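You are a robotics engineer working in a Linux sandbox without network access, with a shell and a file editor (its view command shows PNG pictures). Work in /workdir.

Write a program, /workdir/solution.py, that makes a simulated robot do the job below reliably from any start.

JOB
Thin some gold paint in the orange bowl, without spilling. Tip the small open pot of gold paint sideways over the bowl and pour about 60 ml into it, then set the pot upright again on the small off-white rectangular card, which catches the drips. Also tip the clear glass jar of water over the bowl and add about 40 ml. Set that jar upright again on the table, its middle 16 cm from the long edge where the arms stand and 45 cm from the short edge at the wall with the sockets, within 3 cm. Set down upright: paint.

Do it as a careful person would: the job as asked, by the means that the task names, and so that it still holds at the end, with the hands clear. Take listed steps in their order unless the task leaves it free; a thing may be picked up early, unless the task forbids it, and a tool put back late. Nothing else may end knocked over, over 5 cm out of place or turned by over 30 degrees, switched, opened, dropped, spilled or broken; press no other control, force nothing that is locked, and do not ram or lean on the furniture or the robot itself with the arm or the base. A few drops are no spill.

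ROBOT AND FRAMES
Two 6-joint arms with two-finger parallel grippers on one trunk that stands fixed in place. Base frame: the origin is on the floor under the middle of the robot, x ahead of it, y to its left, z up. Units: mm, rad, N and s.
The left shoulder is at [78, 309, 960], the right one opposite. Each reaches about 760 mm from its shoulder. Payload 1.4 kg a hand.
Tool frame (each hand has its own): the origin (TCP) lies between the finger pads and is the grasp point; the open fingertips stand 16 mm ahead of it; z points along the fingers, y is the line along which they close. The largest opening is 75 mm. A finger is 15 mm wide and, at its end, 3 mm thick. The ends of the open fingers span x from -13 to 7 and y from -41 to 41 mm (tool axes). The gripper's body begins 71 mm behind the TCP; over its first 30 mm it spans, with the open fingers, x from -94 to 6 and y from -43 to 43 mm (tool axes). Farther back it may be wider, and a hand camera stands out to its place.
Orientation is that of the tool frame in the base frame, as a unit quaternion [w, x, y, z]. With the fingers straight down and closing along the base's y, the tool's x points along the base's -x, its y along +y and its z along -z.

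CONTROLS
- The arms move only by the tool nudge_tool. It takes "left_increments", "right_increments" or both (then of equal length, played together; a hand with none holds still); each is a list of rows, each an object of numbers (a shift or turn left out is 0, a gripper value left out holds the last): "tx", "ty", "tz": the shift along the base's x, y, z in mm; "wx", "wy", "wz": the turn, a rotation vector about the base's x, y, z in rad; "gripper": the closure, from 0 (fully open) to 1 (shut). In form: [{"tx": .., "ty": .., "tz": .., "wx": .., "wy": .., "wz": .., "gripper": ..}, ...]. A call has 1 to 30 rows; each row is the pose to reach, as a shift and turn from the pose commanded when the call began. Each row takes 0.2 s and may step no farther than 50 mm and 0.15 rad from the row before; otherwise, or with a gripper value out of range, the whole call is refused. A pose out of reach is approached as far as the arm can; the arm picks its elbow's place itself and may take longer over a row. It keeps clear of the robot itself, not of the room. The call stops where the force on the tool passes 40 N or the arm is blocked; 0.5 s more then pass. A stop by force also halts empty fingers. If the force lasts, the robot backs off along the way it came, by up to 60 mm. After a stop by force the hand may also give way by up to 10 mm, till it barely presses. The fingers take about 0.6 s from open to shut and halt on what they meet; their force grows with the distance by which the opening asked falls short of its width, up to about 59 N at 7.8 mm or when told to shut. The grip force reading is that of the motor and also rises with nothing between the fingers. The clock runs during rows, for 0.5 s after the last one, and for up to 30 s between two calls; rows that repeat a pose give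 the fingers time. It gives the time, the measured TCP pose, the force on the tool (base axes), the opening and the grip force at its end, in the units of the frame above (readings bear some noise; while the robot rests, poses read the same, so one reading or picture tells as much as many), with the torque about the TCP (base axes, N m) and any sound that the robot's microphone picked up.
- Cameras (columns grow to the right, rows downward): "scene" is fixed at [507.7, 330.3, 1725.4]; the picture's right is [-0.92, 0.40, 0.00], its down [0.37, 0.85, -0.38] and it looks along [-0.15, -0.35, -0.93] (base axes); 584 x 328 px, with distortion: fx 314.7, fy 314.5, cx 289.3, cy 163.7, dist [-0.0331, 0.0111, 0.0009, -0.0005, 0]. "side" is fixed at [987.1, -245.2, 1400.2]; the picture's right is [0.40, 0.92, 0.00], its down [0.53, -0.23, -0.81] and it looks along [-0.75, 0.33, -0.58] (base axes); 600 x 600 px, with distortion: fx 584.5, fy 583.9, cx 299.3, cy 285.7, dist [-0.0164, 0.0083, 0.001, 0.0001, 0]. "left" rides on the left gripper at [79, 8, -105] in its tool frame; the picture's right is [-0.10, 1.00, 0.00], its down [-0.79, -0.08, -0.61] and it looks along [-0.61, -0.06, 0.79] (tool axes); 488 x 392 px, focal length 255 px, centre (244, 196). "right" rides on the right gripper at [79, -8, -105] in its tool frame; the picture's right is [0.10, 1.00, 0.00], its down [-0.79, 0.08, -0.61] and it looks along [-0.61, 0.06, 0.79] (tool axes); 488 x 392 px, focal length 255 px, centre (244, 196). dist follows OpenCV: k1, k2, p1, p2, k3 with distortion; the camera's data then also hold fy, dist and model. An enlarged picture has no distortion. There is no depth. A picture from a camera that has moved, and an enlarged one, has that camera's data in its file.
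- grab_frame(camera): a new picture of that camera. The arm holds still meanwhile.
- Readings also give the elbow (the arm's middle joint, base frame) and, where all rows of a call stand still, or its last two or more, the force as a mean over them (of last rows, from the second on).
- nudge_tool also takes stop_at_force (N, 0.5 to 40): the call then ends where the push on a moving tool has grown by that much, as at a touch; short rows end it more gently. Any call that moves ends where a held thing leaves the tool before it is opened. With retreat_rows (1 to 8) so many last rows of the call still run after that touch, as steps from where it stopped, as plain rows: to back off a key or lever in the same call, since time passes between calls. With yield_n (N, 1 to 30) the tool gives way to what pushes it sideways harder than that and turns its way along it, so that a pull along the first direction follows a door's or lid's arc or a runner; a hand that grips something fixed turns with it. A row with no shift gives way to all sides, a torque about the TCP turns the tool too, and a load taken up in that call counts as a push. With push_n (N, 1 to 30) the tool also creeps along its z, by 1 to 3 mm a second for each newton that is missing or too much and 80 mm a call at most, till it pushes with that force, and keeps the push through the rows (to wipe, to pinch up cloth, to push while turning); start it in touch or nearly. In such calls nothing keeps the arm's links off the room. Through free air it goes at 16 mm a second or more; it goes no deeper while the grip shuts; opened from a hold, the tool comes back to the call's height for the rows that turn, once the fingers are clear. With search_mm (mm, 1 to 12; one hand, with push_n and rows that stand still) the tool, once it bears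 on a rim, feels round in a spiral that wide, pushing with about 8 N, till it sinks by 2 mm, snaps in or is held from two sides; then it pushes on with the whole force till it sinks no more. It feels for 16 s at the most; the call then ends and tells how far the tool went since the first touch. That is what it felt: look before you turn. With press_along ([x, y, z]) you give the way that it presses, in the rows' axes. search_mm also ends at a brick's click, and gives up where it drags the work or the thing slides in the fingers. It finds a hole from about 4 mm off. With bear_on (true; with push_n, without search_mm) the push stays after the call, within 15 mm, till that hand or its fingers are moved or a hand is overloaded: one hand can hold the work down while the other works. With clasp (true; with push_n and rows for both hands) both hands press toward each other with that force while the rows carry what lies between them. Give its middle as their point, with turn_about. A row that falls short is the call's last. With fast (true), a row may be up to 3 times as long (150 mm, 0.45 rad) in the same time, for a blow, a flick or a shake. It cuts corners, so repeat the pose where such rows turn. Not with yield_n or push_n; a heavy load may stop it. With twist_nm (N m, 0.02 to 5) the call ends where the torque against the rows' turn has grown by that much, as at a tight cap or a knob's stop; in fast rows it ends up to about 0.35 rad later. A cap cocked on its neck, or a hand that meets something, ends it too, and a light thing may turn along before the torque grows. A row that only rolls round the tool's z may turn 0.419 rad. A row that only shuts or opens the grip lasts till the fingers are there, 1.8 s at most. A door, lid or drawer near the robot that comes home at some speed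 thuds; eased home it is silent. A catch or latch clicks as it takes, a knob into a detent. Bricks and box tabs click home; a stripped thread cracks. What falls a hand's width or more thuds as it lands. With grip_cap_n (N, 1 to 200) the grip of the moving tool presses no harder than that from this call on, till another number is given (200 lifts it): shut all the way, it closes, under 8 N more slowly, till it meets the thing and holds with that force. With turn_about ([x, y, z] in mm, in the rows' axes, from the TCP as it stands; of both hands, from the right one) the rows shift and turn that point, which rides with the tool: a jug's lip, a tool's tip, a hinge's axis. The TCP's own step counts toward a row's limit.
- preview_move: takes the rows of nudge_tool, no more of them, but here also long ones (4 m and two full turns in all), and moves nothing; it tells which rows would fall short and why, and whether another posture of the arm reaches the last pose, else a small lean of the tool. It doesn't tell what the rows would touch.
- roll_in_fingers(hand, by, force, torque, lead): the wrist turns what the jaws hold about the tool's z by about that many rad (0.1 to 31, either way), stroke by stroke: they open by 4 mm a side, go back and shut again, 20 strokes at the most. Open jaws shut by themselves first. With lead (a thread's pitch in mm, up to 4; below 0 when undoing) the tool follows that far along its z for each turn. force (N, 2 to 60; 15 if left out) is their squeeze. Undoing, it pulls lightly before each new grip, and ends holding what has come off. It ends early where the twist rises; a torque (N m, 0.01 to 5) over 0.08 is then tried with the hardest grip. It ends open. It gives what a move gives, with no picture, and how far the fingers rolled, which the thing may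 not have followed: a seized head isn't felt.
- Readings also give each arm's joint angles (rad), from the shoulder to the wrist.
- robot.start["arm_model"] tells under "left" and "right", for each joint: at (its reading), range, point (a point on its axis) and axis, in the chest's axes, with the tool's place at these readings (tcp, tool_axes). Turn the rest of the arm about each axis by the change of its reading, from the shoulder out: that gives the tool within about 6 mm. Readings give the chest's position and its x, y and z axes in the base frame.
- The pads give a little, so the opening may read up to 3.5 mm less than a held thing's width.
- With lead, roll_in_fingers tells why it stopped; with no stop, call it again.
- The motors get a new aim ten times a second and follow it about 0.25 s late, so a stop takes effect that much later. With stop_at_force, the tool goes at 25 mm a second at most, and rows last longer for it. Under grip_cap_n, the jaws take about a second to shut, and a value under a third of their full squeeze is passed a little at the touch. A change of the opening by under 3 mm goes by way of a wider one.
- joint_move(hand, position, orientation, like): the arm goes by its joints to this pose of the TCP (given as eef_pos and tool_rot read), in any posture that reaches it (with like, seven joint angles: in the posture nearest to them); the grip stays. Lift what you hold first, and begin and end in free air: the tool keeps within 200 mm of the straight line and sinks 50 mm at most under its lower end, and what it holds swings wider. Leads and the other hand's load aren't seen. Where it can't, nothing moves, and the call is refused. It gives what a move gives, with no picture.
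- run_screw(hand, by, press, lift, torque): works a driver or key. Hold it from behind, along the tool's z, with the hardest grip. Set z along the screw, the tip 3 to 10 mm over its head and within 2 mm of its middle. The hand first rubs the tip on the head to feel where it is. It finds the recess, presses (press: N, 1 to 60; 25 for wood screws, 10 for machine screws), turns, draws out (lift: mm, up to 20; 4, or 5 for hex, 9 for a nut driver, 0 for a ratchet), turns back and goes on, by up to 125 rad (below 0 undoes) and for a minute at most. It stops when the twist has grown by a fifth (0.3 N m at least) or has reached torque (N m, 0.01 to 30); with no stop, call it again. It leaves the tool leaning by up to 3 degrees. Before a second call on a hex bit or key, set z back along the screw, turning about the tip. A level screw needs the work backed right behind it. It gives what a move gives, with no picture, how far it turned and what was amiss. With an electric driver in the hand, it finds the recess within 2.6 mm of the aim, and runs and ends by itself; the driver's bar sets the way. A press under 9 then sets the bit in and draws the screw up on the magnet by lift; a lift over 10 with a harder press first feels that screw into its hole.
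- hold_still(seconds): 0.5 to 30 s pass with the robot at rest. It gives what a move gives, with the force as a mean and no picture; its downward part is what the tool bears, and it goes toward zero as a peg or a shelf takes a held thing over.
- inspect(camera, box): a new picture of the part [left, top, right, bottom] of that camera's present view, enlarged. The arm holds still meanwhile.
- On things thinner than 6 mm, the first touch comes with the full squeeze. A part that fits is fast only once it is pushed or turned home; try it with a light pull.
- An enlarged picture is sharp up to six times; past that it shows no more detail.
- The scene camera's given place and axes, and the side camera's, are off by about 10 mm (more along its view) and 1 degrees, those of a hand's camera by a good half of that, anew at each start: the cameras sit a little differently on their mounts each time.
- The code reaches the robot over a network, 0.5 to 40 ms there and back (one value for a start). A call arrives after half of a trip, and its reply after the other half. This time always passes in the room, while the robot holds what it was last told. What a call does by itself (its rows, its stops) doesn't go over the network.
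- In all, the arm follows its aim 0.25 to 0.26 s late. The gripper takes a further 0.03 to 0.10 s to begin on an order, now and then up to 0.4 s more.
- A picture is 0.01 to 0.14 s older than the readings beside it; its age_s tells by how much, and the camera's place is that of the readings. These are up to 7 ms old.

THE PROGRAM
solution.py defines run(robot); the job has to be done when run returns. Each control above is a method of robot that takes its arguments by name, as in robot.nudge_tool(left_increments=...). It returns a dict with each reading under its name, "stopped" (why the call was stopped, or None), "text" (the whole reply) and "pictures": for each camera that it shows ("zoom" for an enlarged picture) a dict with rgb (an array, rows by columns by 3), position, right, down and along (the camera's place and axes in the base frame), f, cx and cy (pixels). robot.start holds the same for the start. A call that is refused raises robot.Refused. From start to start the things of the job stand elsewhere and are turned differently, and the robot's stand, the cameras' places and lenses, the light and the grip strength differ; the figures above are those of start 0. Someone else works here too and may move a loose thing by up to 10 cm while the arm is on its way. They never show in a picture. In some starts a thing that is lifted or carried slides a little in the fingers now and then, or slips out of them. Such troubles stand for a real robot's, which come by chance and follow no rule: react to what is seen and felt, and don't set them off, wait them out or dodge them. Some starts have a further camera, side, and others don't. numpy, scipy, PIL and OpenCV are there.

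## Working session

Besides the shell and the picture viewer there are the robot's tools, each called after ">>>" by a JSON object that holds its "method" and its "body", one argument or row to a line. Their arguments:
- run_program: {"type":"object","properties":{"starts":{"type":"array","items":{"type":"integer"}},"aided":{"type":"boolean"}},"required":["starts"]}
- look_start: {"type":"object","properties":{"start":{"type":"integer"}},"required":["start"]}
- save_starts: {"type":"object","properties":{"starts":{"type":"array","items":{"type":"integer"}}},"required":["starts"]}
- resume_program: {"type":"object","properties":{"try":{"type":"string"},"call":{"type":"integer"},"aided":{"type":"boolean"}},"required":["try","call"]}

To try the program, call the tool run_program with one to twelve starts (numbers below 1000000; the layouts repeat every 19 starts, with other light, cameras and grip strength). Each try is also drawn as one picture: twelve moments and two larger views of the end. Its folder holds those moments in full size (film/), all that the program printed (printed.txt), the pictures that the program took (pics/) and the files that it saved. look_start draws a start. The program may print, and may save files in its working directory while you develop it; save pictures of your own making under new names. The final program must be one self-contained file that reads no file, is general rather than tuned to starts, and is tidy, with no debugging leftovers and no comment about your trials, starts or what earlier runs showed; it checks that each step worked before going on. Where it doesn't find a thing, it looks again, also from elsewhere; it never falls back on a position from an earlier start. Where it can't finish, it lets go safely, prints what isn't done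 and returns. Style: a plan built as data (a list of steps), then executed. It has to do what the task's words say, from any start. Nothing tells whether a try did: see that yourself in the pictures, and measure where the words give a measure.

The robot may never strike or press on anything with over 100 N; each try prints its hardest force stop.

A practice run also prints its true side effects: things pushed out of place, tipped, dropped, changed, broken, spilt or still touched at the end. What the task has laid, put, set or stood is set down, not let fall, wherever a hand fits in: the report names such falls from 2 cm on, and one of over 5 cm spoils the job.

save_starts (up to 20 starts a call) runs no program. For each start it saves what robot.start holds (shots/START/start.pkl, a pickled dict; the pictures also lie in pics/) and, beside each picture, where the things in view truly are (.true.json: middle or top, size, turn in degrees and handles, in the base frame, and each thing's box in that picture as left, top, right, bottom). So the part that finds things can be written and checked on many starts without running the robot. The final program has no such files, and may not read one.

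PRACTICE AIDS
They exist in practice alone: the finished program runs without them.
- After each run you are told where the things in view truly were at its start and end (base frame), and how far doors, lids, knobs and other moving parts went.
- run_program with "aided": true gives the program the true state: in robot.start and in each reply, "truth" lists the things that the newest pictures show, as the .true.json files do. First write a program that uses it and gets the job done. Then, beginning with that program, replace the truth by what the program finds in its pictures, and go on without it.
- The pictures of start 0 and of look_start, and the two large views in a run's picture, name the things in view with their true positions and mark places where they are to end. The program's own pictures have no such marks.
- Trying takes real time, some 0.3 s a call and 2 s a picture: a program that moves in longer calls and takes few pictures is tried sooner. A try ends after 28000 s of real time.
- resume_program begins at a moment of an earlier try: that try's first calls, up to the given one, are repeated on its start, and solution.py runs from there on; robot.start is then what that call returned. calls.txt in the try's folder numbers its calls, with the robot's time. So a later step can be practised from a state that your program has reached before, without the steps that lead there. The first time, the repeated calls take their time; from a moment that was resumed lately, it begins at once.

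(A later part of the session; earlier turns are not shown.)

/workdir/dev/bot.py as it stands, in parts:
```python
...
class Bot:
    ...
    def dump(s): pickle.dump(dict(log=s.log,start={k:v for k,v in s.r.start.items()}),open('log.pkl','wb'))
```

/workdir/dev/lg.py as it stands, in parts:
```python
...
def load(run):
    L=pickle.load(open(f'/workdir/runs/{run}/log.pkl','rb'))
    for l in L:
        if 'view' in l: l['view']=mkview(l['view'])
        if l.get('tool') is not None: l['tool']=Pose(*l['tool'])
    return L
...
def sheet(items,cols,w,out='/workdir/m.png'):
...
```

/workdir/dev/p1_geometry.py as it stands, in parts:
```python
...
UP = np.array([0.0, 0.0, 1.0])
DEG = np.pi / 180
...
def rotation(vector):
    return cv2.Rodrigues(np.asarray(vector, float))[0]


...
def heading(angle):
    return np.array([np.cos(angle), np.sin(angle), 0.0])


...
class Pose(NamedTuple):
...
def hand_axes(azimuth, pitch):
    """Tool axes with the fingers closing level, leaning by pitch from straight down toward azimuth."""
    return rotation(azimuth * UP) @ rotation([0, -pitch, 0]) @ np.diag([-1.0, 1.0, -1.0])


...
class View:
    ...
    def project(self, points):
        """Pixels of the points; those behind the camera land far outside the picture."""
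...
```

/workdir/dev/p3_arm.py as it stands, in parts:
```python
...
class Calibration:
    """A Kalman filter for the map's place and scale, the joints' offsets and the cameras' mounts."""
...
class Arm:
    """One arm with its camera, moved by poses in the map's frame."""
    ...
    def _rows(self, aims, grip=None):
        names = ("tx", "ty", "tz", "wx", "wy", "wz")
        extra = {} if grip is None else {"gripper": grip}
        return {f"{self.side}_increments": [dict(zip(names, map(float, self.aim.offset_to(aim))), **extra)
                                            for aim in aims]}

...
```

```bash
cd /workdir; cat runs/006_start0/log.txt | cut -c1-220 | head -120; ls runs/006_start0 runs/006_start0/pics | head -40
```

```text
go left True [ 277.24  451.79 1020.  ] err [ 0.76 -0.89 -0.7 ] [-0.23  0.5  -0.64] dq [ 0.41  0.57 -0.48  0.38  0.02 -0.28] F [3.2, 1.3, 2.9] 75.0 3.0
go right True [ 277.12 -452.21 1020.  ] err [ 1.18  1.21 -0.2 ] [ 0.19  0.48 -0.1 ] dq [ 0.37  0.45 -0.36  0.38  0.3   0.51] F [3.1, -1.2, 1.9] 75.1 6.1
look park 1 10.3 [-3.82 16.34 -0.09] [ 0.11 -0.06 -0.13 -2.38 -2.78 -0.57] [ 0.63 -0.4   0.54]
go left True [322.2  -7.9 945. ] err [-0.96  2.34  1.74] [-0.27 -0.01  0.22] dq [-0.12 -0.64  0.58 -0.1  -0.2   0.04] F [-1.9, 3.0, -1.0] 75.0 19.8
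look bowl 2 3.7 [ 3.88 11.73 -0.15] [-0.71  0.85 -0.07 -2.91 -2.99 -1.62] [ 1.42 -1.74 -0.43]
bowl [378.3  -63.72 750.  ] 0.8714111 [375.3  -67.02 750.  ]
go left True [446.53 117.1  945.  ] err [-0.7  -0.44  2.21] [ 0.24 -0.09 -0.07] dq [ 0.25 -0.14 -0.39  0.5   0.23  0.11] F [-4.3, 1.8, -1.4] 75.0 24.2
look vessel 3 2.7 [ 2.15 11.32 -0.04] [-0.38  0.87 -0.1  -2.9  -2.89 -1.32] [ 3.36 -0.97 -1.33]
tips True
look vessel 4 4.7 [-1.48 15.96  0.19] [-0.69  0.3  -0.32 -1.58 -3.04 -1.97] [0.11 1.09 7.86]
poster paint jar [510.78  87.95 750.  ] 0.6051299 [503.58  90.65 750.  ]
go left True [456.98 113.24 897.53] err [-0.15 -1.19 -3.08] [ 0.29  0.7  -0.11] dq [ 0.16  0.79 -0.62  0.74 -0.06  0.03] F [2.6, -1.5, 1.3] 75.0 30.4
go left True [456.98 113.24 847.53] err [ 1.06 -1.99  3.95] [-0.06 -0.12 -0.21] dq [ 0.2  -0.25 -0.56  0.63 -0.   -0.02] F [1.3, -0.3, 1.8] 75.0 31.6
look pre 5 2.7 [-3.2  16.63  1.17] [-0.77  0.1   0.09 -2.11 -2.98 -1.9 ] [0.38 1.93 7.8 ]
(array([509.28,  88.85, 750.  ]), np.float32(0.50124866))
go left True [480.51 102.18 824.11] err [-1.74  0.36  1.47] [0.01 0.05 0.01] dq [ 0.09 -0.41  0.24  0.34  0.05  0.12] F [-2.4, 1.3, 1.0] 75.0 34.4
  settle [-0.23 -0.49  0.07] [ 0.03  0.16 -0.  ] dq [ 0.09  0.1  -0.22  0.34  0.05  0.12] trim [-0.09  0.41 -0.24 -0.34 -0.05 -0.12] F [-3.7, 0.3, 1.1]
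  settle [ 2.22 -0.72  1.56] [-0.17 -0.44  0.2 ] dq [-0.03  0.1  -0.22 -0.41  0.05  0.12] trim [-0.17  0.31 -0.02 -0.67 -0.09 -0.24] F [-0.3, -1.0, 2.0]
look near 6 2.0 [-3.47 16.74  1.3 ] [-0.75  0.1   0.15 -2.13 -2.97 -1.87] [0.46 2.02 7.81]
(array([508.68,  80.75, 750.  ]), np.float32(0.60920346))
go left True [510.78  87.95 794.  ] err [-1.89  1.21  0.96] [-0.09 -0.03  0.2 ] dq [ 0.07 -0.43  0.61 -0.31  0.22  0.2 ] F [-2.7, 1.0, 1.6] 75.0 39.3
  settle [ 2.25 -0.3   1.54] [-0.15 -0.3  -0.06] dq [-0.16  0.09 -0.37 -0.02 -0.06 -0.14] trim [-0.25  0.74 -0.63 -0.36 -0.32 -0.44] F [-2.8, 0.7, 1.3]
look at 7 1.6 [-3.72 16.83  1.37] [-0.73  0.1   0.16 -2.11 -2.95 -1.85] [0.49 2.06 7.79]
(array([513.48,  84.95, 750.  ]), np.float32(0.69995743))
grip 58.8 59.2 [-3.1, 1.0, 2.6]
look held 8 1.7 [-3.77 16.88  1.38] [-0.75  0.09  0.17 -2.09 -2.94 -1.84] [0.5  2.07 7.8 ]
    s_held [([506.0, 75.0, 793.0], 0, {}), ([373.0, -270.0, 795.0], 0, {})]
go left True [510.78  87.95 814.  ] err [ -7.7    3.63 -16.98] [ 1.06  2.05 -0.04] dq [-0.01  1.58  0.51  0.25 -0.02 -0.09] F [2.2, -1.5, -4.1] 58.8 44.5
look lift 9 2.5 [-3.69 16.91  1.35] [-0.8   0.13  0.19 -2.07 -2.94 -1.85] [0.52 2.09 7.83]
go left True [510.78  87.95 874.  ] err [-12.59   6.47 -24.31] [1.97 3.98 0.  ] dq [ 0.01  1.72  0.85  1.84 -0.07 -0.05] F [-0.6, 0.1, -4.4] 58.8 47.6
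look lift 10 2.2 [-3.69 16.93  1.35] [-0.84  0.17  0.14 -2.01 -2.95 -1.95] [0.52 2.1  7.84]
go left True [401.15 -39.9  864.58] err [ -5.38  11.62 -19.58] [2.73 2.49 1.07] dq [-0.29  1.34  0.85  1.34  0.9   0.19] F [-1.5, 1.0, -3.2] 58.8 51.7
look over 11 2.7 [-3.39 16.9   1.26] [-1.06  0.2   0.05 -2.06 -2.82 -2.  ] [0.51 2.31 7.21]
    s_flow45 [([403.0, -29.0, 866.0], 44, {}), ([373.0, -270.0, 795.0], 0, {})]
look pour45 12 2.4 [-3.17 17.04  1.44] [-1.02  0.25 -0.05 -1.95 -3.12 -2.19] [0.11 2.07 7.2 ]
tilt 45 43.67790522012515 [ -7.69   4.94 -10.46] [ 0.85  2.87 -0.57] [-1.3, 2.6, -0.5] 60.2
    s_pour45 [([403.0, -29.0, 866.0], 44, {}), ([373.0, -270.0, 795.0], 0, {})]
    s_flow52 [([405.0, -29.0, 866.0], 50, {}), ([373.0, -270.0, 795.0], 0, {})]
look pour52 13 2.4 [-3.03 17.04  1.49] [-0.98  0.21 -0.04 -1.92 -3.19 -2.23] [0.04 1.96 7.21]
tilt 52 50.599300368956044 [-6.74  3.39 -9.16] [ 0.66  2.77 -0.38] [-0.3, 0.5, -0.9] 65.6
    s_pour52 [([405.0, -29.0, 866.0], 50, {}), ([373.0, -270.0, 795.0], 0, {})]
    s_flow56 [([407.0, -30.0, 865.0], 54, {}), ([373.0, -270.0, 795.0], 0, {})]
look pour56 14 2.3 [-2.94 17.08  1.51] [-0.97  0.21 -0.01 -1.93 -3.24 -2.24] [-0.03  1.95  7.21]
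tilt 56 54.48617914136184 [-5.5   2.5  -9.66] [ 0.4   2.63 -0.64] [0.2, 0.0, -1.7] 70.9
    s_pour56 [([406.0, -30.0, 865.0], 54, {}), ([373.0, -270.0, 795.0], 0, {})]
    s_flow60 [([407.0, -29.0, 864.0], 58, {}), ([373.0, -270.0, 795.0], 0, {})]
look pour60 15 2.4 [-2.85 17.07  1.54] [-0.96  0.18  0.03 -1.93 -3.24 -2.27] [-0.06  1.92  7.22]
tilt 60 58.708206367120184 [-5.59  3.06 -9.53] [ 0.56  2.46 -0.61] [0.0, 0.5, -1.5] 76.3
    s_pour60 [([407.0, -29.0, 864.0], 58, {}), ([373.0, -270.0, 795.0], 0, {})]
    s_flow64 [([408.0, -31.0, 864.0], 62, {}), ([373.0, -270.0, 795.0], 0, {})]
look pour64 16 2.5 [-2.77 17.07  1.55] [-0.96  0.15  0.05 -1.93 -3.29 -2.27] [-0.09  1.88  7.23]
tilt 64 62.26840512673243 [-4.74  1.61 -8.39] [ 0.04  2.55 -0.61] [-0.8, 0.1, -1.0] 81.5
    s_pour64 [([408.0, -30.0, 864.0], 62, {}), ([373.0, -270.0, 795.0], 0, {})]
    s_flow68 [([407.0, -29.0, 860.0], 67, {}), ([373.0, -270.0, 795.0], 0, {})]
look pour68 17 2.5 [-2.71 17.08  1.56] [-0.96  0.11  0.07 -1.94 -3.33 -2.26] [-0.1   1.85  7.24]
tilt 68 66.70507226515095 [ -4.79   2.85 -10.37] [ 0.57  2.48 -0.63] [0.1, 0.9, 0.2] 86.8
    s_pour68 [([407.0, -29.0, 860.0], 67, {}), ([373.0, -270.0, 795.0], 0, {})]
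    s_flow72 [([409.0, -31.0, 860.0], 71, {}), ([373.0, -270.0, 795.0], 0, {})]
look pour72 18 2.8 [-2.64 17.14  1.56] [-1.    0.12  0.08 -1.98 -3.4  -2.22] [-0.17  1.86  7.24]
tilt 72 70.64899040945164 [-3.2   1.44 -8.6 ] [ 0.19  2.14 -0.71] [0.9, 1.1, -0.5] 92.3
    s_pour72 [([409.0, -31.0, 860.0], 71, {}), ([373.0, -270.0, 795.0], 0, {})]
    s_flow76 [([409.0, -32.0, 858.0], 75, {}), ([373.0, -270.0, 795.0], 0, {})]
look pour76 19 2.5 [-2.56 17.24  1.58] [-0.99  0.17  0.1  -2.05 -3.45 -2.19] [-0.26  1.91  7.22]
tilt 76 74.44455853243574 [-2.37  0.57 -8.16] [-0.1   2.13 -0.91] [0.5, -1.2, 0.1] 97.8
    s_pour76 [([409.0, -33.0, 858.0], 75, {}), ([373.0, -270.0, 795.0], 0, {})]
look upright 20 3.6 [-2.52 17.44  1.48] [-0.93  0.2   0.07 -2.1  -3.3  -2.25] [-0.21  1.86  7.28]
go left True [530.55 285.71 877.  ] err [ -8.13  -1.81 -14.48] [ 0.01  3.02 -0.47] dq [ 0.22  1.24  0.01  1.71 -0.36 -0.1 ] F [3.4, -0.2, -2.1] 57.6 109.6
look above 21 3.5 [-1.5  17.    1.81] [-0.76  0.22  0.18 -2.04 -3.46 -2.12] [-0.25  1.99  6.86]
go left True [530.55 285.71 812.  ] err [-7.04 -0.87 -4.36] [ 0.05  1.76 -0.14] dq [ 0.22 -0.1   0.19  1.72 -0.06  0.07] F [0.2, -0.2, 0.7] 57.6 112.5
  settle [-3.35  0.17 -2.65] [ 0.03  0.79 -0.05] dq [ 0.11  0.07  0.19  0.63  0.11 -0.05] trim [-0.22  0.1  -0.19 -1.72  0.06 -0.07] F [-1.7, -0.2, -0.1]
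look low 22 2.4 [-1.44 16.91  1.93] [-0.77  0.18  0.26 -2.03 -3.57 -2.09] [-0.27  2.07  6.85]
down 9 [-3.13 -0.24  6.75] [-1.9, -0.6, 0.0]
down 6 [-3.21 -0.31  3.27] [-1.7, 0.1, -0.4]
down 3 [-2.13 -0.28  1.42] [-1.5, 0.1, -0.4]
down 0 [-0.06 -0.14  1.3 ] [-1.8, 0.1, 0.9]
down -3 [ 1.65 -0.51  1.27] [-1.5, -1.0, 1.9]
down -6 [ 3.73 -0.29  1.34] [-2.5, -0.5, 2.8]
down -9 [ 6.5  -0.71  1.65] [-2.8, -0.1, 4.2]
open [ 7.87 -0.58  2.2 ] [-1.4, 0.1, 2.6]
look open 23 2.2 [-1.31 17.18  1.97] [-0.66  0.06  0.25 -1.82 -3.5  -1.97] [-0.4   2.05  6.87]
go left True [471.12 287.49 850.53] err [ 0.97 -0.53 -2.13] [-0.03  0.14 -0.14] dq [ 0.05  0.55 -0.18 -0.16  0.02  0.07] F [2.6, -0.2, -1.5] 75.1 126.9
look back 24 2.3 [-1.39 17.14  2.07] [-0.8   0.02  0.2  -1.87 -3.4  -1.98] [-0.38  2.03  6.86]
go left True [471.12 287.49 940.53] err [-3.15  0.26 -6.94] [0.12 0.78 0.11] dq [ 0.14  0.31  0.9  -0.38  0.19  0.13] F [-0.1, 0.3, -2.5] 75.1 129.5
go left True [332.2  -11.04 945.  ] err [1.23 2.73 1.5 ] [-0.22 -0.48  0.18] dq [-0.26 -0.71  0.72 -0.46  0.06 -0.18] F [-2.0, 3.1, -0.8] 75.1 133.1
look bowl_after 25 2.2 [-1.04 17.22  2.82] [-0.82  0.15  0.34 -2.28 -3.15 -2.07] [-0.24  2.06  7.03]
    bowl_zoom [([529.0, 273.0, 795.0], 0, {}), ([373.0, -270.0, 795.0], 0, {})]
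go left True [ 277.24  451.79 1020.  ] err [ 3.31  0.68 -0.03] [ 0.26 -0.15 -0.07] dq [ 0.48  0.52 -0.36 -0.3   0.23  0.23] F [2.4, 0.2, 0.9] 75.1 139.2
    s_bowl [([529.0, 273.0, 795.0], 0, {}), ([373.0, -270.0, 795.0], 0, {})]
    c_bowl [([529.0, 273.0, 795.0], 0, {}), ([373.0, -270.0, 795.0], 0, {})]
look park 1 2.3 [ 3.71 23.42  2.43] [ 0.4   0.94  1.04  1.57 -2.25 -1.  ] [-0.43 -1.74  4.13]
go right True [322.5  -98.37 945.  ] err [-0.61 -0.16  2.06] [ 0.2   0.01 -0.27] dq [-0.1  -0.43 -0.13  0.32 -0.03  0.26] F [-0.9, -0.4, 1.3] 75.1 145.0
look bowl 2 2.5 [12.39 33.68  2.93] [-2.33 -0.48  1.52  3.11 -1.8  -2.28] [-1.65 -3.67  1.52]
bowl [370.14 -28.8  750.  ] 0.37699866 [388.74 -47.4  750.  ]
go right True [ 329.95 -250.14  945.  ] err [0.83 0.86 0.23] [-0.4   0.34  0.39] dq [ 0.25  0.62 -0.58  0.37  0.31 -0.19] F [2.9, 0.8, 0.9] 75.1 148.6
look vessel 3 2.7 [12.38 33.74  2.98] [-2.27 -0.49  1.43  3.12 -1.76 -2.42] [-1.35 -3.63  1.76]
tips True
look vessel 4 3.4 [12.19 33.35  2.85] [-2.92 -0.56  1.46  3.19 -1.8  -3.04] [ 1.92 -2.66  2.95]
rinsing jar [ 379.8  -252.05  750.  ] 0.61588204 [ 398.4  -237.65  750.  ]
go right True [ 321.01 -260.91  897.53] err [ 0.14 -0.25  1.11] [-0.45  0.27  0.06] dq [ 0.15  0.26 -0.53  0.53  0.32 -0.16] F [1.4, 2.8, 1.1] 75.1 153.4
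go right True [ 321.01 -260.91  847.53] err [1.23 0.59 3.42] [-0.07 -0.37  0.19] dq [ 0.05 -0.55 -0.52  0.86  0.01 -0.07] F [-1.3, 0.3, 1.9] 75.1 154.7
look pre 5 2.3 [11.21 32.88  3.24] [-3.1  -0.48  1.34  3.06 -1.99 -3.3 ] [ 2.16 -2.24  3.1 ]
(array([ 379.2 , -252.35,  750.  ]), np.float32(0.4750694))
go right False [ 346.73 -257.03  824.11] err [-21.82  -2.59  24.55] [-0.24 -0.4   0.34] dq [ -0.41 -17.28   0.36  16.47  -0.23  -0.63] F [-2.0, -0.5, 3.0] 75.1 156.8
time_s: 156.8
left_eef_pos: [275.1, 440.7, 1020.1]
left_tool_rot: [0.1, -0.308, 0.944, 0.059]
left_force: [1.7, 0.5, 0.5]
left_ft_torque: [0.02, -0.04, 0.03]
left_finger_gap: 75.1
left_grasp_force: 0.0
left_joint angles: [-0.548, -0.084, 0.0, 1.731, 1.271, 1.639, 0.075]
left_elbow: [57.5, 299.5, 1221.3]
right_eef_pos: [315.8, -277.5, 864.7]
right_tool_rot: [0.434, -0.043, 0.9, 0.025]
right_force: [-2.0, -0.5, 3.0]
right_ft_torque: [-0.03, 0.08, 0.06]
right_finger_gap: 75.1
right_grasp_force: 0.0
right_joint angles: [0.073, -0.536, 0.0, 2.927, -0.15, 1.548, -0.009]
right_elbow: [-52.9, -307.6, 1185.6]
runs/006_start0:
calls.txt
film
film.png
log.pkl
log.txt
pics
printed.txt
solution.py

runs/006_start0/pics:
000_left.json
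000_left.png
000_right.json
000_right.png
000_scene.json
000_scene.png
000_side.json
000_side.png
004_zoom.json
004_zoom.png
005_zoom.json
005_zoom.png
006_zoom.json
006_zoom.png
007_zoom.json
007_zoom.png
008_zoom.json
008_zoom.png
009_zoom.json
009_zoom.png
010_zoom.json
010_zoom.png
011_zoom.json
011_zoom.png
012_zoom.json
012_zoom.png
013_left.json
013_left.png
017_left.json
```

View /workdir/start0/pics/000_scene.png

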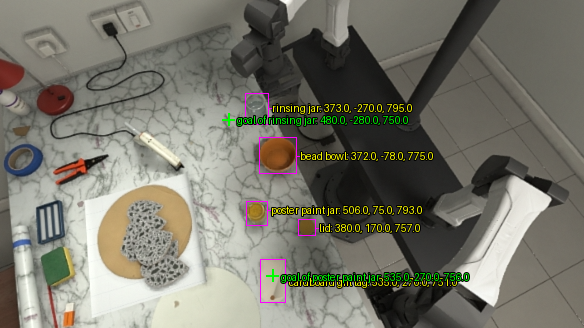

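View /workdir/start0/pics/000_side.png

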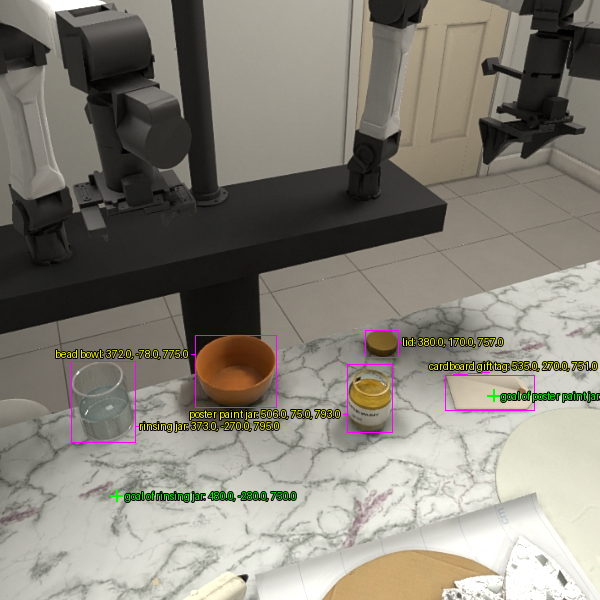

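```bash
cd /workdir/dev; cat > t_v.py <<'E'
from lg import *
import glob,json
L=load('006_start0')
print([l['tag'] for l in L])
sel=[l for l in L if l['tag'] in ('vessel','pre','near','at','held','lift','over','pour60','pour76','upright','above','low')]
sheet([(l['tag'],l['view'].rgb) for l in sel[1:13]],3,488)
E
python3 t_v.py; ls ../runs/006_start0/pics | grep right | grep png
```

```text
['tile', 'tile', 'tile', 'tile', 'tile', 'tile', 'tile', 'tile', 'tile', 'park', 'bowl', 'vessel', 'vessel', 'pre', 'near', 'at', 'held', 's_held', 'lift', 'lift', 'over', 's_flow45', 'pour45', 's_pour45', 's_flow52', 'pour52', 's_pour52', 's_flow56', 'pour56', 's_pour56', 's_flow60', 'pour60', 's_pour60', 's_flow64', 'pour64', 's_pour64', 's_flow68', 'pour68', 's_pour68', 's_flow72', 'pour72', 's_pour72', 's_flow76', 'pour76', 's_pour76', 'upright', 'above', 'low', 'open', 'back', 'bowl_after', 'bowl_zoom', 's_bowl', 'c_bowl']
000_right.png
124_right.png
126_right.png
129_right.png
130_right.png
133_right.png
```

View /workdir/m.png

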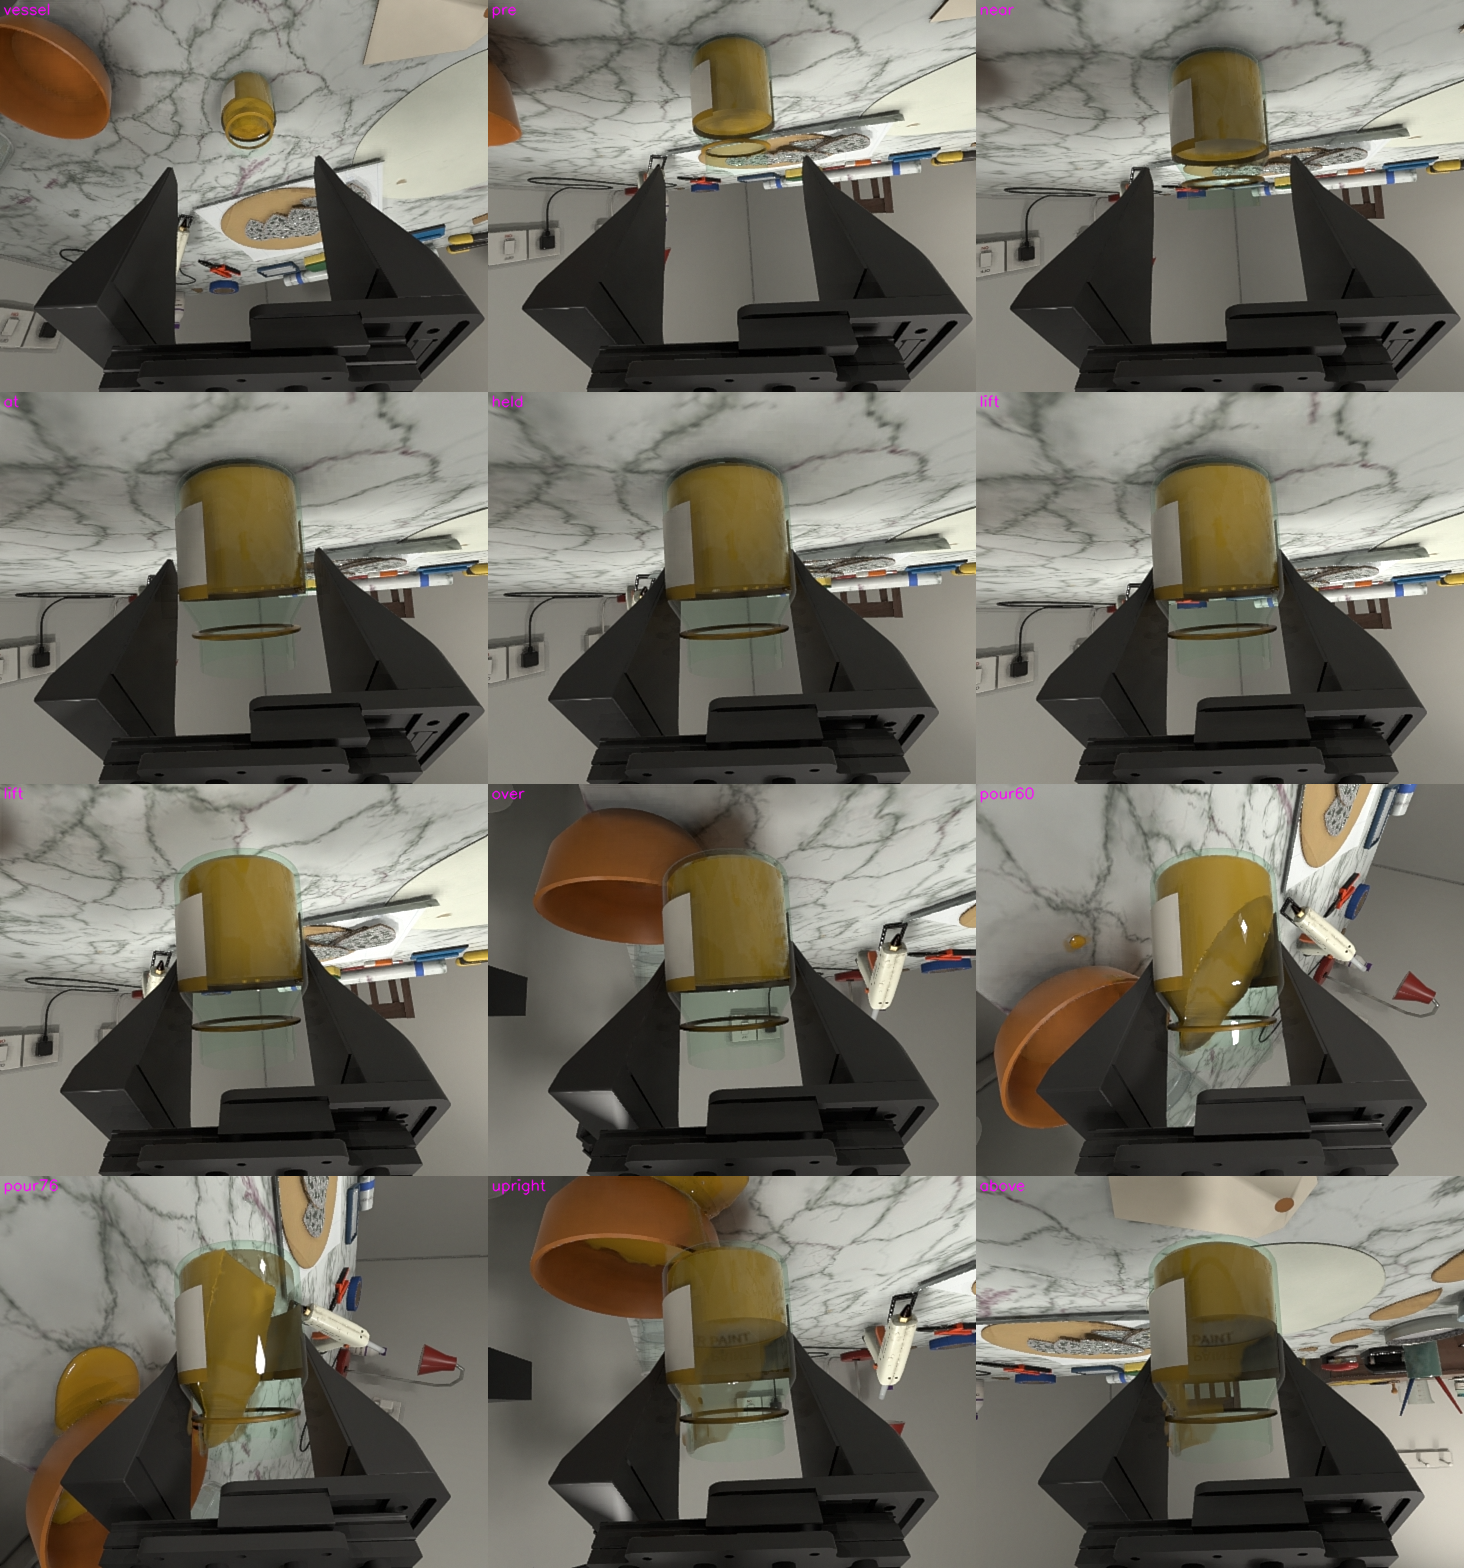

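```bash
cd /workdir/dev; cat > t_v.py <<'E'
from lg import *
import glob,json
ims=[(f,cv2.imread(f'/workdir/runs/006_start0/pics/{f}_right.png')[...,::-1].copy()) for f in (130,133)]
ims=[(t,im[0:260,100:400].copy()) for t,im in ims]
L=load('006_start0')
T=[l['view'] for l in L if l['tag']=='tile']
for X in ([373,-270,795],[506,75,793],[380,170,757],[535,270,751]):
    best=max(T,key=lambda v:np.minimum(v.project(np.array(X,float)),v.size-v.project(np.array(X,float))).min())
    u=best.project(np.array(X,float)).astype(int); print(best.size,best.f,u)
    ims.append((str(X),best.rgb[max(0,u[1]-110):u[1]+110,max(0,u[0]-130):u[0]+130].copy()))
sheet(ims,3,500)
E
python3 t_v.py; python3 -c "
import pickle
s=pickle.load(open('/workdir/shots/0/start.pkl','rb'))
print(s['arm_model']['left']['range'])
import numpy as np
for i in range(19):
    s=pickle.load(open(f'/workdir/shots/{i}/start.pkl','rb')); p=s['pictures']['scene']; print(i,np.round(p['position']),np.round(p['along'],2),round(p['f']),p['rgb'].shape,'side' in s['pictures'])
"
```

```text
[584 327] 871.3 [192 292]
[584 327] 882.5 [191 287]
[584 327] 875.0 [331  29]
[584 327] 875.0 [236 176]
[[-2.58309, 3.01942], [-1.53589, 2.05949], [0.0, 0.0], [0.03491, 3.05433], [-1.53589, 1.53589], [0.03491, 3.10669], [-2.05949, 2.05949]]
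0 [ 508.  330. 1725.] [-0.15 -0.35 -0.93] 315 (328, 584, 3) True
1 [ 548.  191. 1710.] [-0.16 -0.25 -0.96] 333 (328, 584, 3) True
2 [ 577.   65. 2088.] [-0.26 -0.   -0.97] 426 (328, 584, 3) True
3 [ 625.   29. 2118.] [-0.22 -0.04 -0.98] 426 (328, 584, 3) True
4 [ 441. -236. 2108.] [-0.06  0.23 -0.97] 388 (328, 584, 3) True
5 [ 413.  -33. 1804.] [-0.11  0.09 -0.99] 354 (328, 584, 3) True
6 [ 547.  196. 1749.] [-0.28 -0.23 -0.93] 364 (328, 584, 3) True
7 [ 516. -216. 2101.] [-0.14  0.16 -0.98] 426 (328, 584, 3) True
8 [ 372.  217. 1729.] [-0.11 -0.23 -0.97] 333 (328, 584, 3) True
9 [ 468.  198. 1795.] [-0.07 -0.23 -0.97] 343 (328, 584, 3) True
10 [ 336. -104. 1787.] [ 0.06  0.13 -0.99] 361 (328, 584, 3) True
11 [ 368. -246. 2115.] [-0.01  0.25 -0.97] 392 (328, 584, 3) True
12 [ 462.   54. 1775.] [-0.16  0.08 -0.98] 378 (328, 584, 3) True
13 [ 615.  -21. 1740.] [-0.31  0.1  -0.94] 426 (328, 584, 3) True
14 [ 511.   28. 2101.] [-0.15  0.03 -0.99] 426 (328, 584, 3) True
15 [ 483.   84. 1777.] [-0.17 -0.11 -0.98] 370 (328, 584, 3) True
16 [ 590.  221. 1752.] [-0.27 -0.28 -0.92] 356 (328, 584, 3) True
17 [ 584.  230. 1744.] [-0.25 -0.24 -0.94] 396 (328, 584, 3) True
18 [ 444. -287. 1720.] [-0.1   0.33 -0.94] 334 (328, 584, 3) True
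```

View /workdir/m.png

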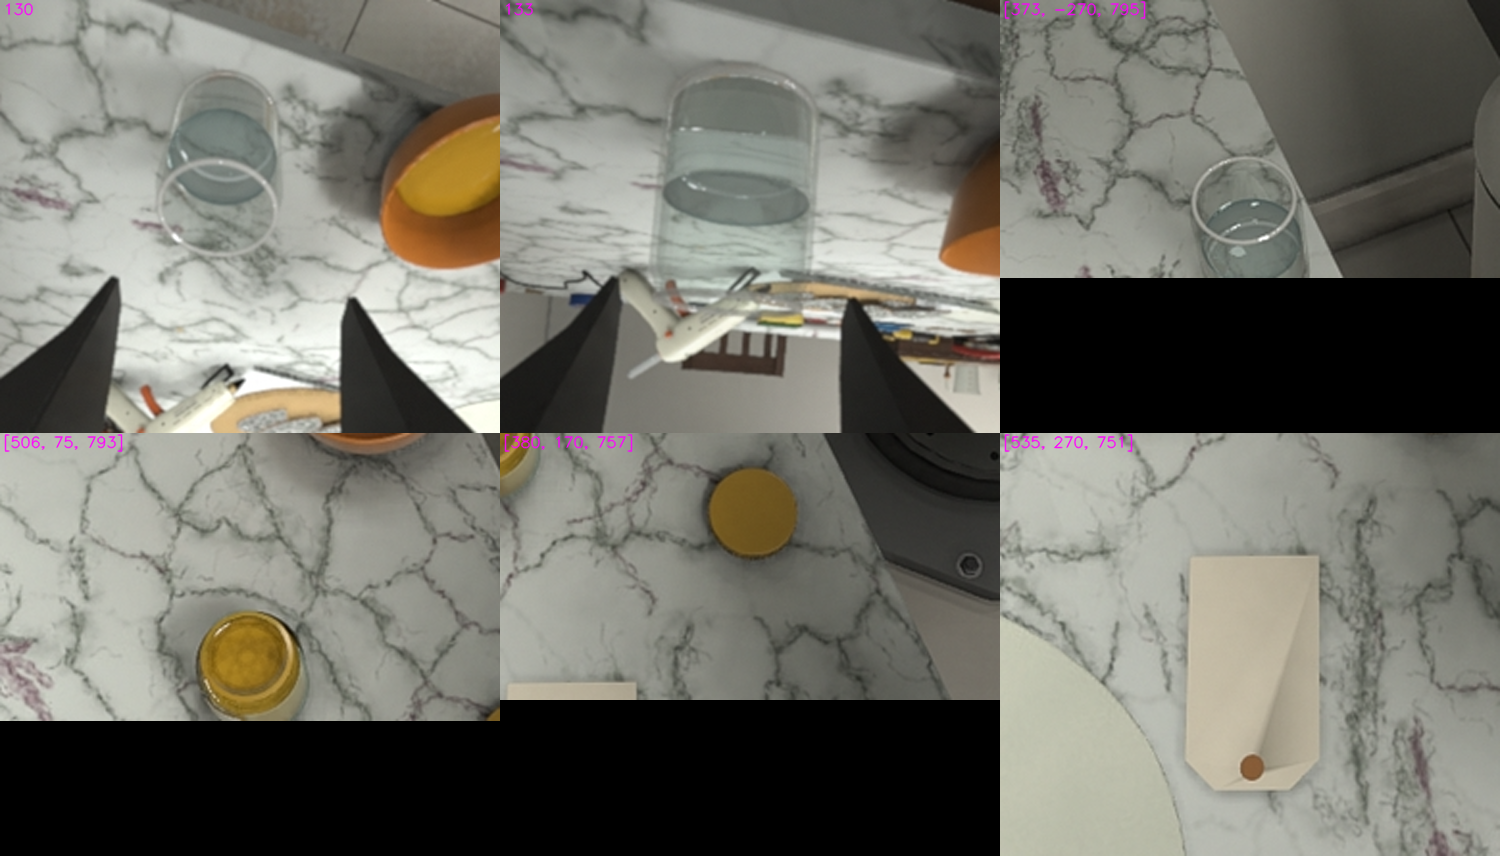

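```bash
cd /workdir/dev; cat > x_probe.py <<'E'
import pickle, time
def run(robot):
    cal=Calibration(); out=[]; rng=np.random.default_rng(0); t0=time.time()
    A={s:Arm(robot,s,cal) for s in ('left','right')}
    a=A['right']
    for n in range(260):
        b=rng.uniform(-25,50)*DEG; off=rng.uniform(-70,70)*DEG; h=rng.uniform(30,170); pitch=rng.choice([48,48,48,35,25])*DEG
        R=hand_axes(b+off,pitch)
        if n%3==0: R=rotation(heading(b+off+rng.uniform(140,200)*DEG)*rng.uniform(0,70)*DEG)@R; h+=70
        poses=[Pose(a.foot+r*heading(b)+h*UP,R) for r in np.arange(450,175,-10.)]
        try: r=robot.preview_move(**a._rows(poses))
        except robot.Refused as e: r={'text':'REFUSED '+str(e)}
        out.append(([tuple(p) for p in poses],{k:v for k,v in r.items() if k!='pictures'}))
    pickle.dump(out,open('probe.pkl','wb')); print(time.time()-t0,out[1][1]['text'][:900])
E
cat p1_geometry.py p2_find.py p3_arm.py x_probe.py > ../solution.py
```

```text
(no output)
```

>>> {"method": "run_program", "body": {
  "starts": [0]
}}

```text
start 0: the program ran to its end; ended at 2 s after 260 calls; force stops 0; side effects: none; picture: runs/007_start0/film.png
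truly, at the start (base frame, mm): poster paint jar middle [506.0, 75.0, 793.0], turned 27.0 degrees; bead bowl middle [372.0, -78.0, 775.0], turned 0.0 degrees; cardboard gift tag middle [535.0, 270.0, 751.0], turned -113.0 degrees; rinsing jar middle [373.0, -270.0, 795.0], turned -104.0 degrees; craft table front top [445.0, 20.0, 750.0], turned -90.0 degrees; lid middle [380.0, 170.0, 757.0], turned -90.0 degrees
truly, at the end (base frame, mm): poster paint jar middle [506.0, 75.0, 793.0], turned 27.0 degrees; bead bowl middle [372.0, -78.0, 775.0], turned 0.0 degrees; cardboard gift tag middle [535.0, 270.0, 751.0], turned -113.0 degrees; rinsing jar middle [373.0, -270.0, 795.0], turned -104.0 degrees; craft table front top [445.0, 20.0, 750.0], turned -90.0 degrees; lid middle [380.0, 170.0, 757.0], turned -90.0 degrees
78.86908531188965 every row is in reach
```

```bash
cd /workdir/dev; cat > t_probe.py <<'E'
import pickle,numpy as np,re,collections
P=pickle.load(open('../runs/007_start0/probe.pkl','rb'))
print(P[0][1].keys())
c=collections.Counter(re.sub(r'[-\d.]+','#',p[1]['text'])[:260] for p in P)
for k,v in c.most_common(12): print(v,repr(k))
n=0
for p in P:
    if 'body' in p[1]['text']:
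        print(p[1]['text'][:700]); n+=1
        if n>2: break
E
python3 t_probe.py
```

```text
dict_keys(['stopped', 'text', 'right hand would fall short'])
114 'every row is in reach'
20 "right hand would fall short: row #, #, #, # (row #: the arm would meet the robot's body; short by # mm and # rad; no clear posture reaches the last pose from here; it does with the tool turned by [#, #, #] rad about the base axes)"
20 "right hand would fall short: row #, #, # (row #: the arm would meet the robot's body; short by # mm and # rad; no clear posture reaches the last pose from here; it does with the tool turned by [#, #, #] rad about the base axes)"
19 "right hand would fall short: row # (row #: the arm would meet the robot's body; short by # mm and # rad; no clear posture reaches the last pose from here; it does with the tool turned by [#, #, #] rad about the base axes)"
10 "right hand would fall short: row #, # (row #: the arm would meet the robot's body; short by # mm and # rad; no clear posture reaches the last pose from here; it does with the tool turned by [#, #, #] rad about the base axes)"
9 "right hand would fall short: row #, #, #, #, #, #, # (row #: the arm would meet the robot's body; short by # mm and # rad; no clear posture reaches the last pose from here; it does with the tool turned by [#, #, #] rad about the base axes)"
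7 "right hand would fall short: row #, #, #, #, #, #, #, #, # (row #: the arm would meet the robot's body; short by # mm and # rad; no clear posture reaches the last pose from here; it does with the tool turned by [#, #, #] rad about the base axes)"
6 "right hand would fall short: row #, #, #, #, #, #, #, # (row #: the arm would meet the robot's body; short by # mm and # rad; no clear posture reaches the last pose from here; it does with the tool turned by [#, #, #] rad about the base axes)"
4 'right hand would fall short: row #, #, #, #, #, #, #, #, #, #, #, #, #, #, #, #, #, #, #, #, #, #, #, #, #, #, #, # (row #: joint # at its end (# is at the shoulder); short by # mm and # rad; no clear posture reaches the last pose from here; it does with the t'
4 "right hand would fall short: row #, #, #, #, # (row #: the arm would meet the robot's body; short by # mm and # rad; no clear posture reaches the last pose from here; it does with the tool turned by [#, #, #] rad about the base axes)"
3 "right hand would fall short: row #, #, #, #, #, # (row #: the arm would meet the robot's body; short by # mm and # rad; no clear posture reaches the last pose from here)"
3 "right hand would fall short: row #, #, #, #, #, #, #, #, # (row #: the arm would meet the robot's body; short by # mm and # rad; no clear posture reaches the last pose from here)"
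right hand would fall short: row 18, 19, 20, 21, 22, 23, 24, 25, 26, 27, 28 (row 18: the arm would meet the robot's body; short by 6.0 mm and 0.0 rad; no clear posture reaches the last pose from here; it does with the tool turned by [0.087, 0.227, -0.471] rad about the base axes)
right hand would fall short: row 23, 24, 25, 26, 27, 28 (row 23: the arm would meet the robot's body; short by 9.0 mm and 0.0 rad; no clear posture reaches the last pose from here)
right hand would fall short: row 28 (row 28: the arm would meet the robot's body; short by 12.0 mm and 0.0 rad; no clear posture reaches the last pose from here; it does with the tool turned by [0.209, 0.105, 0.122] rad about the base axes)
```

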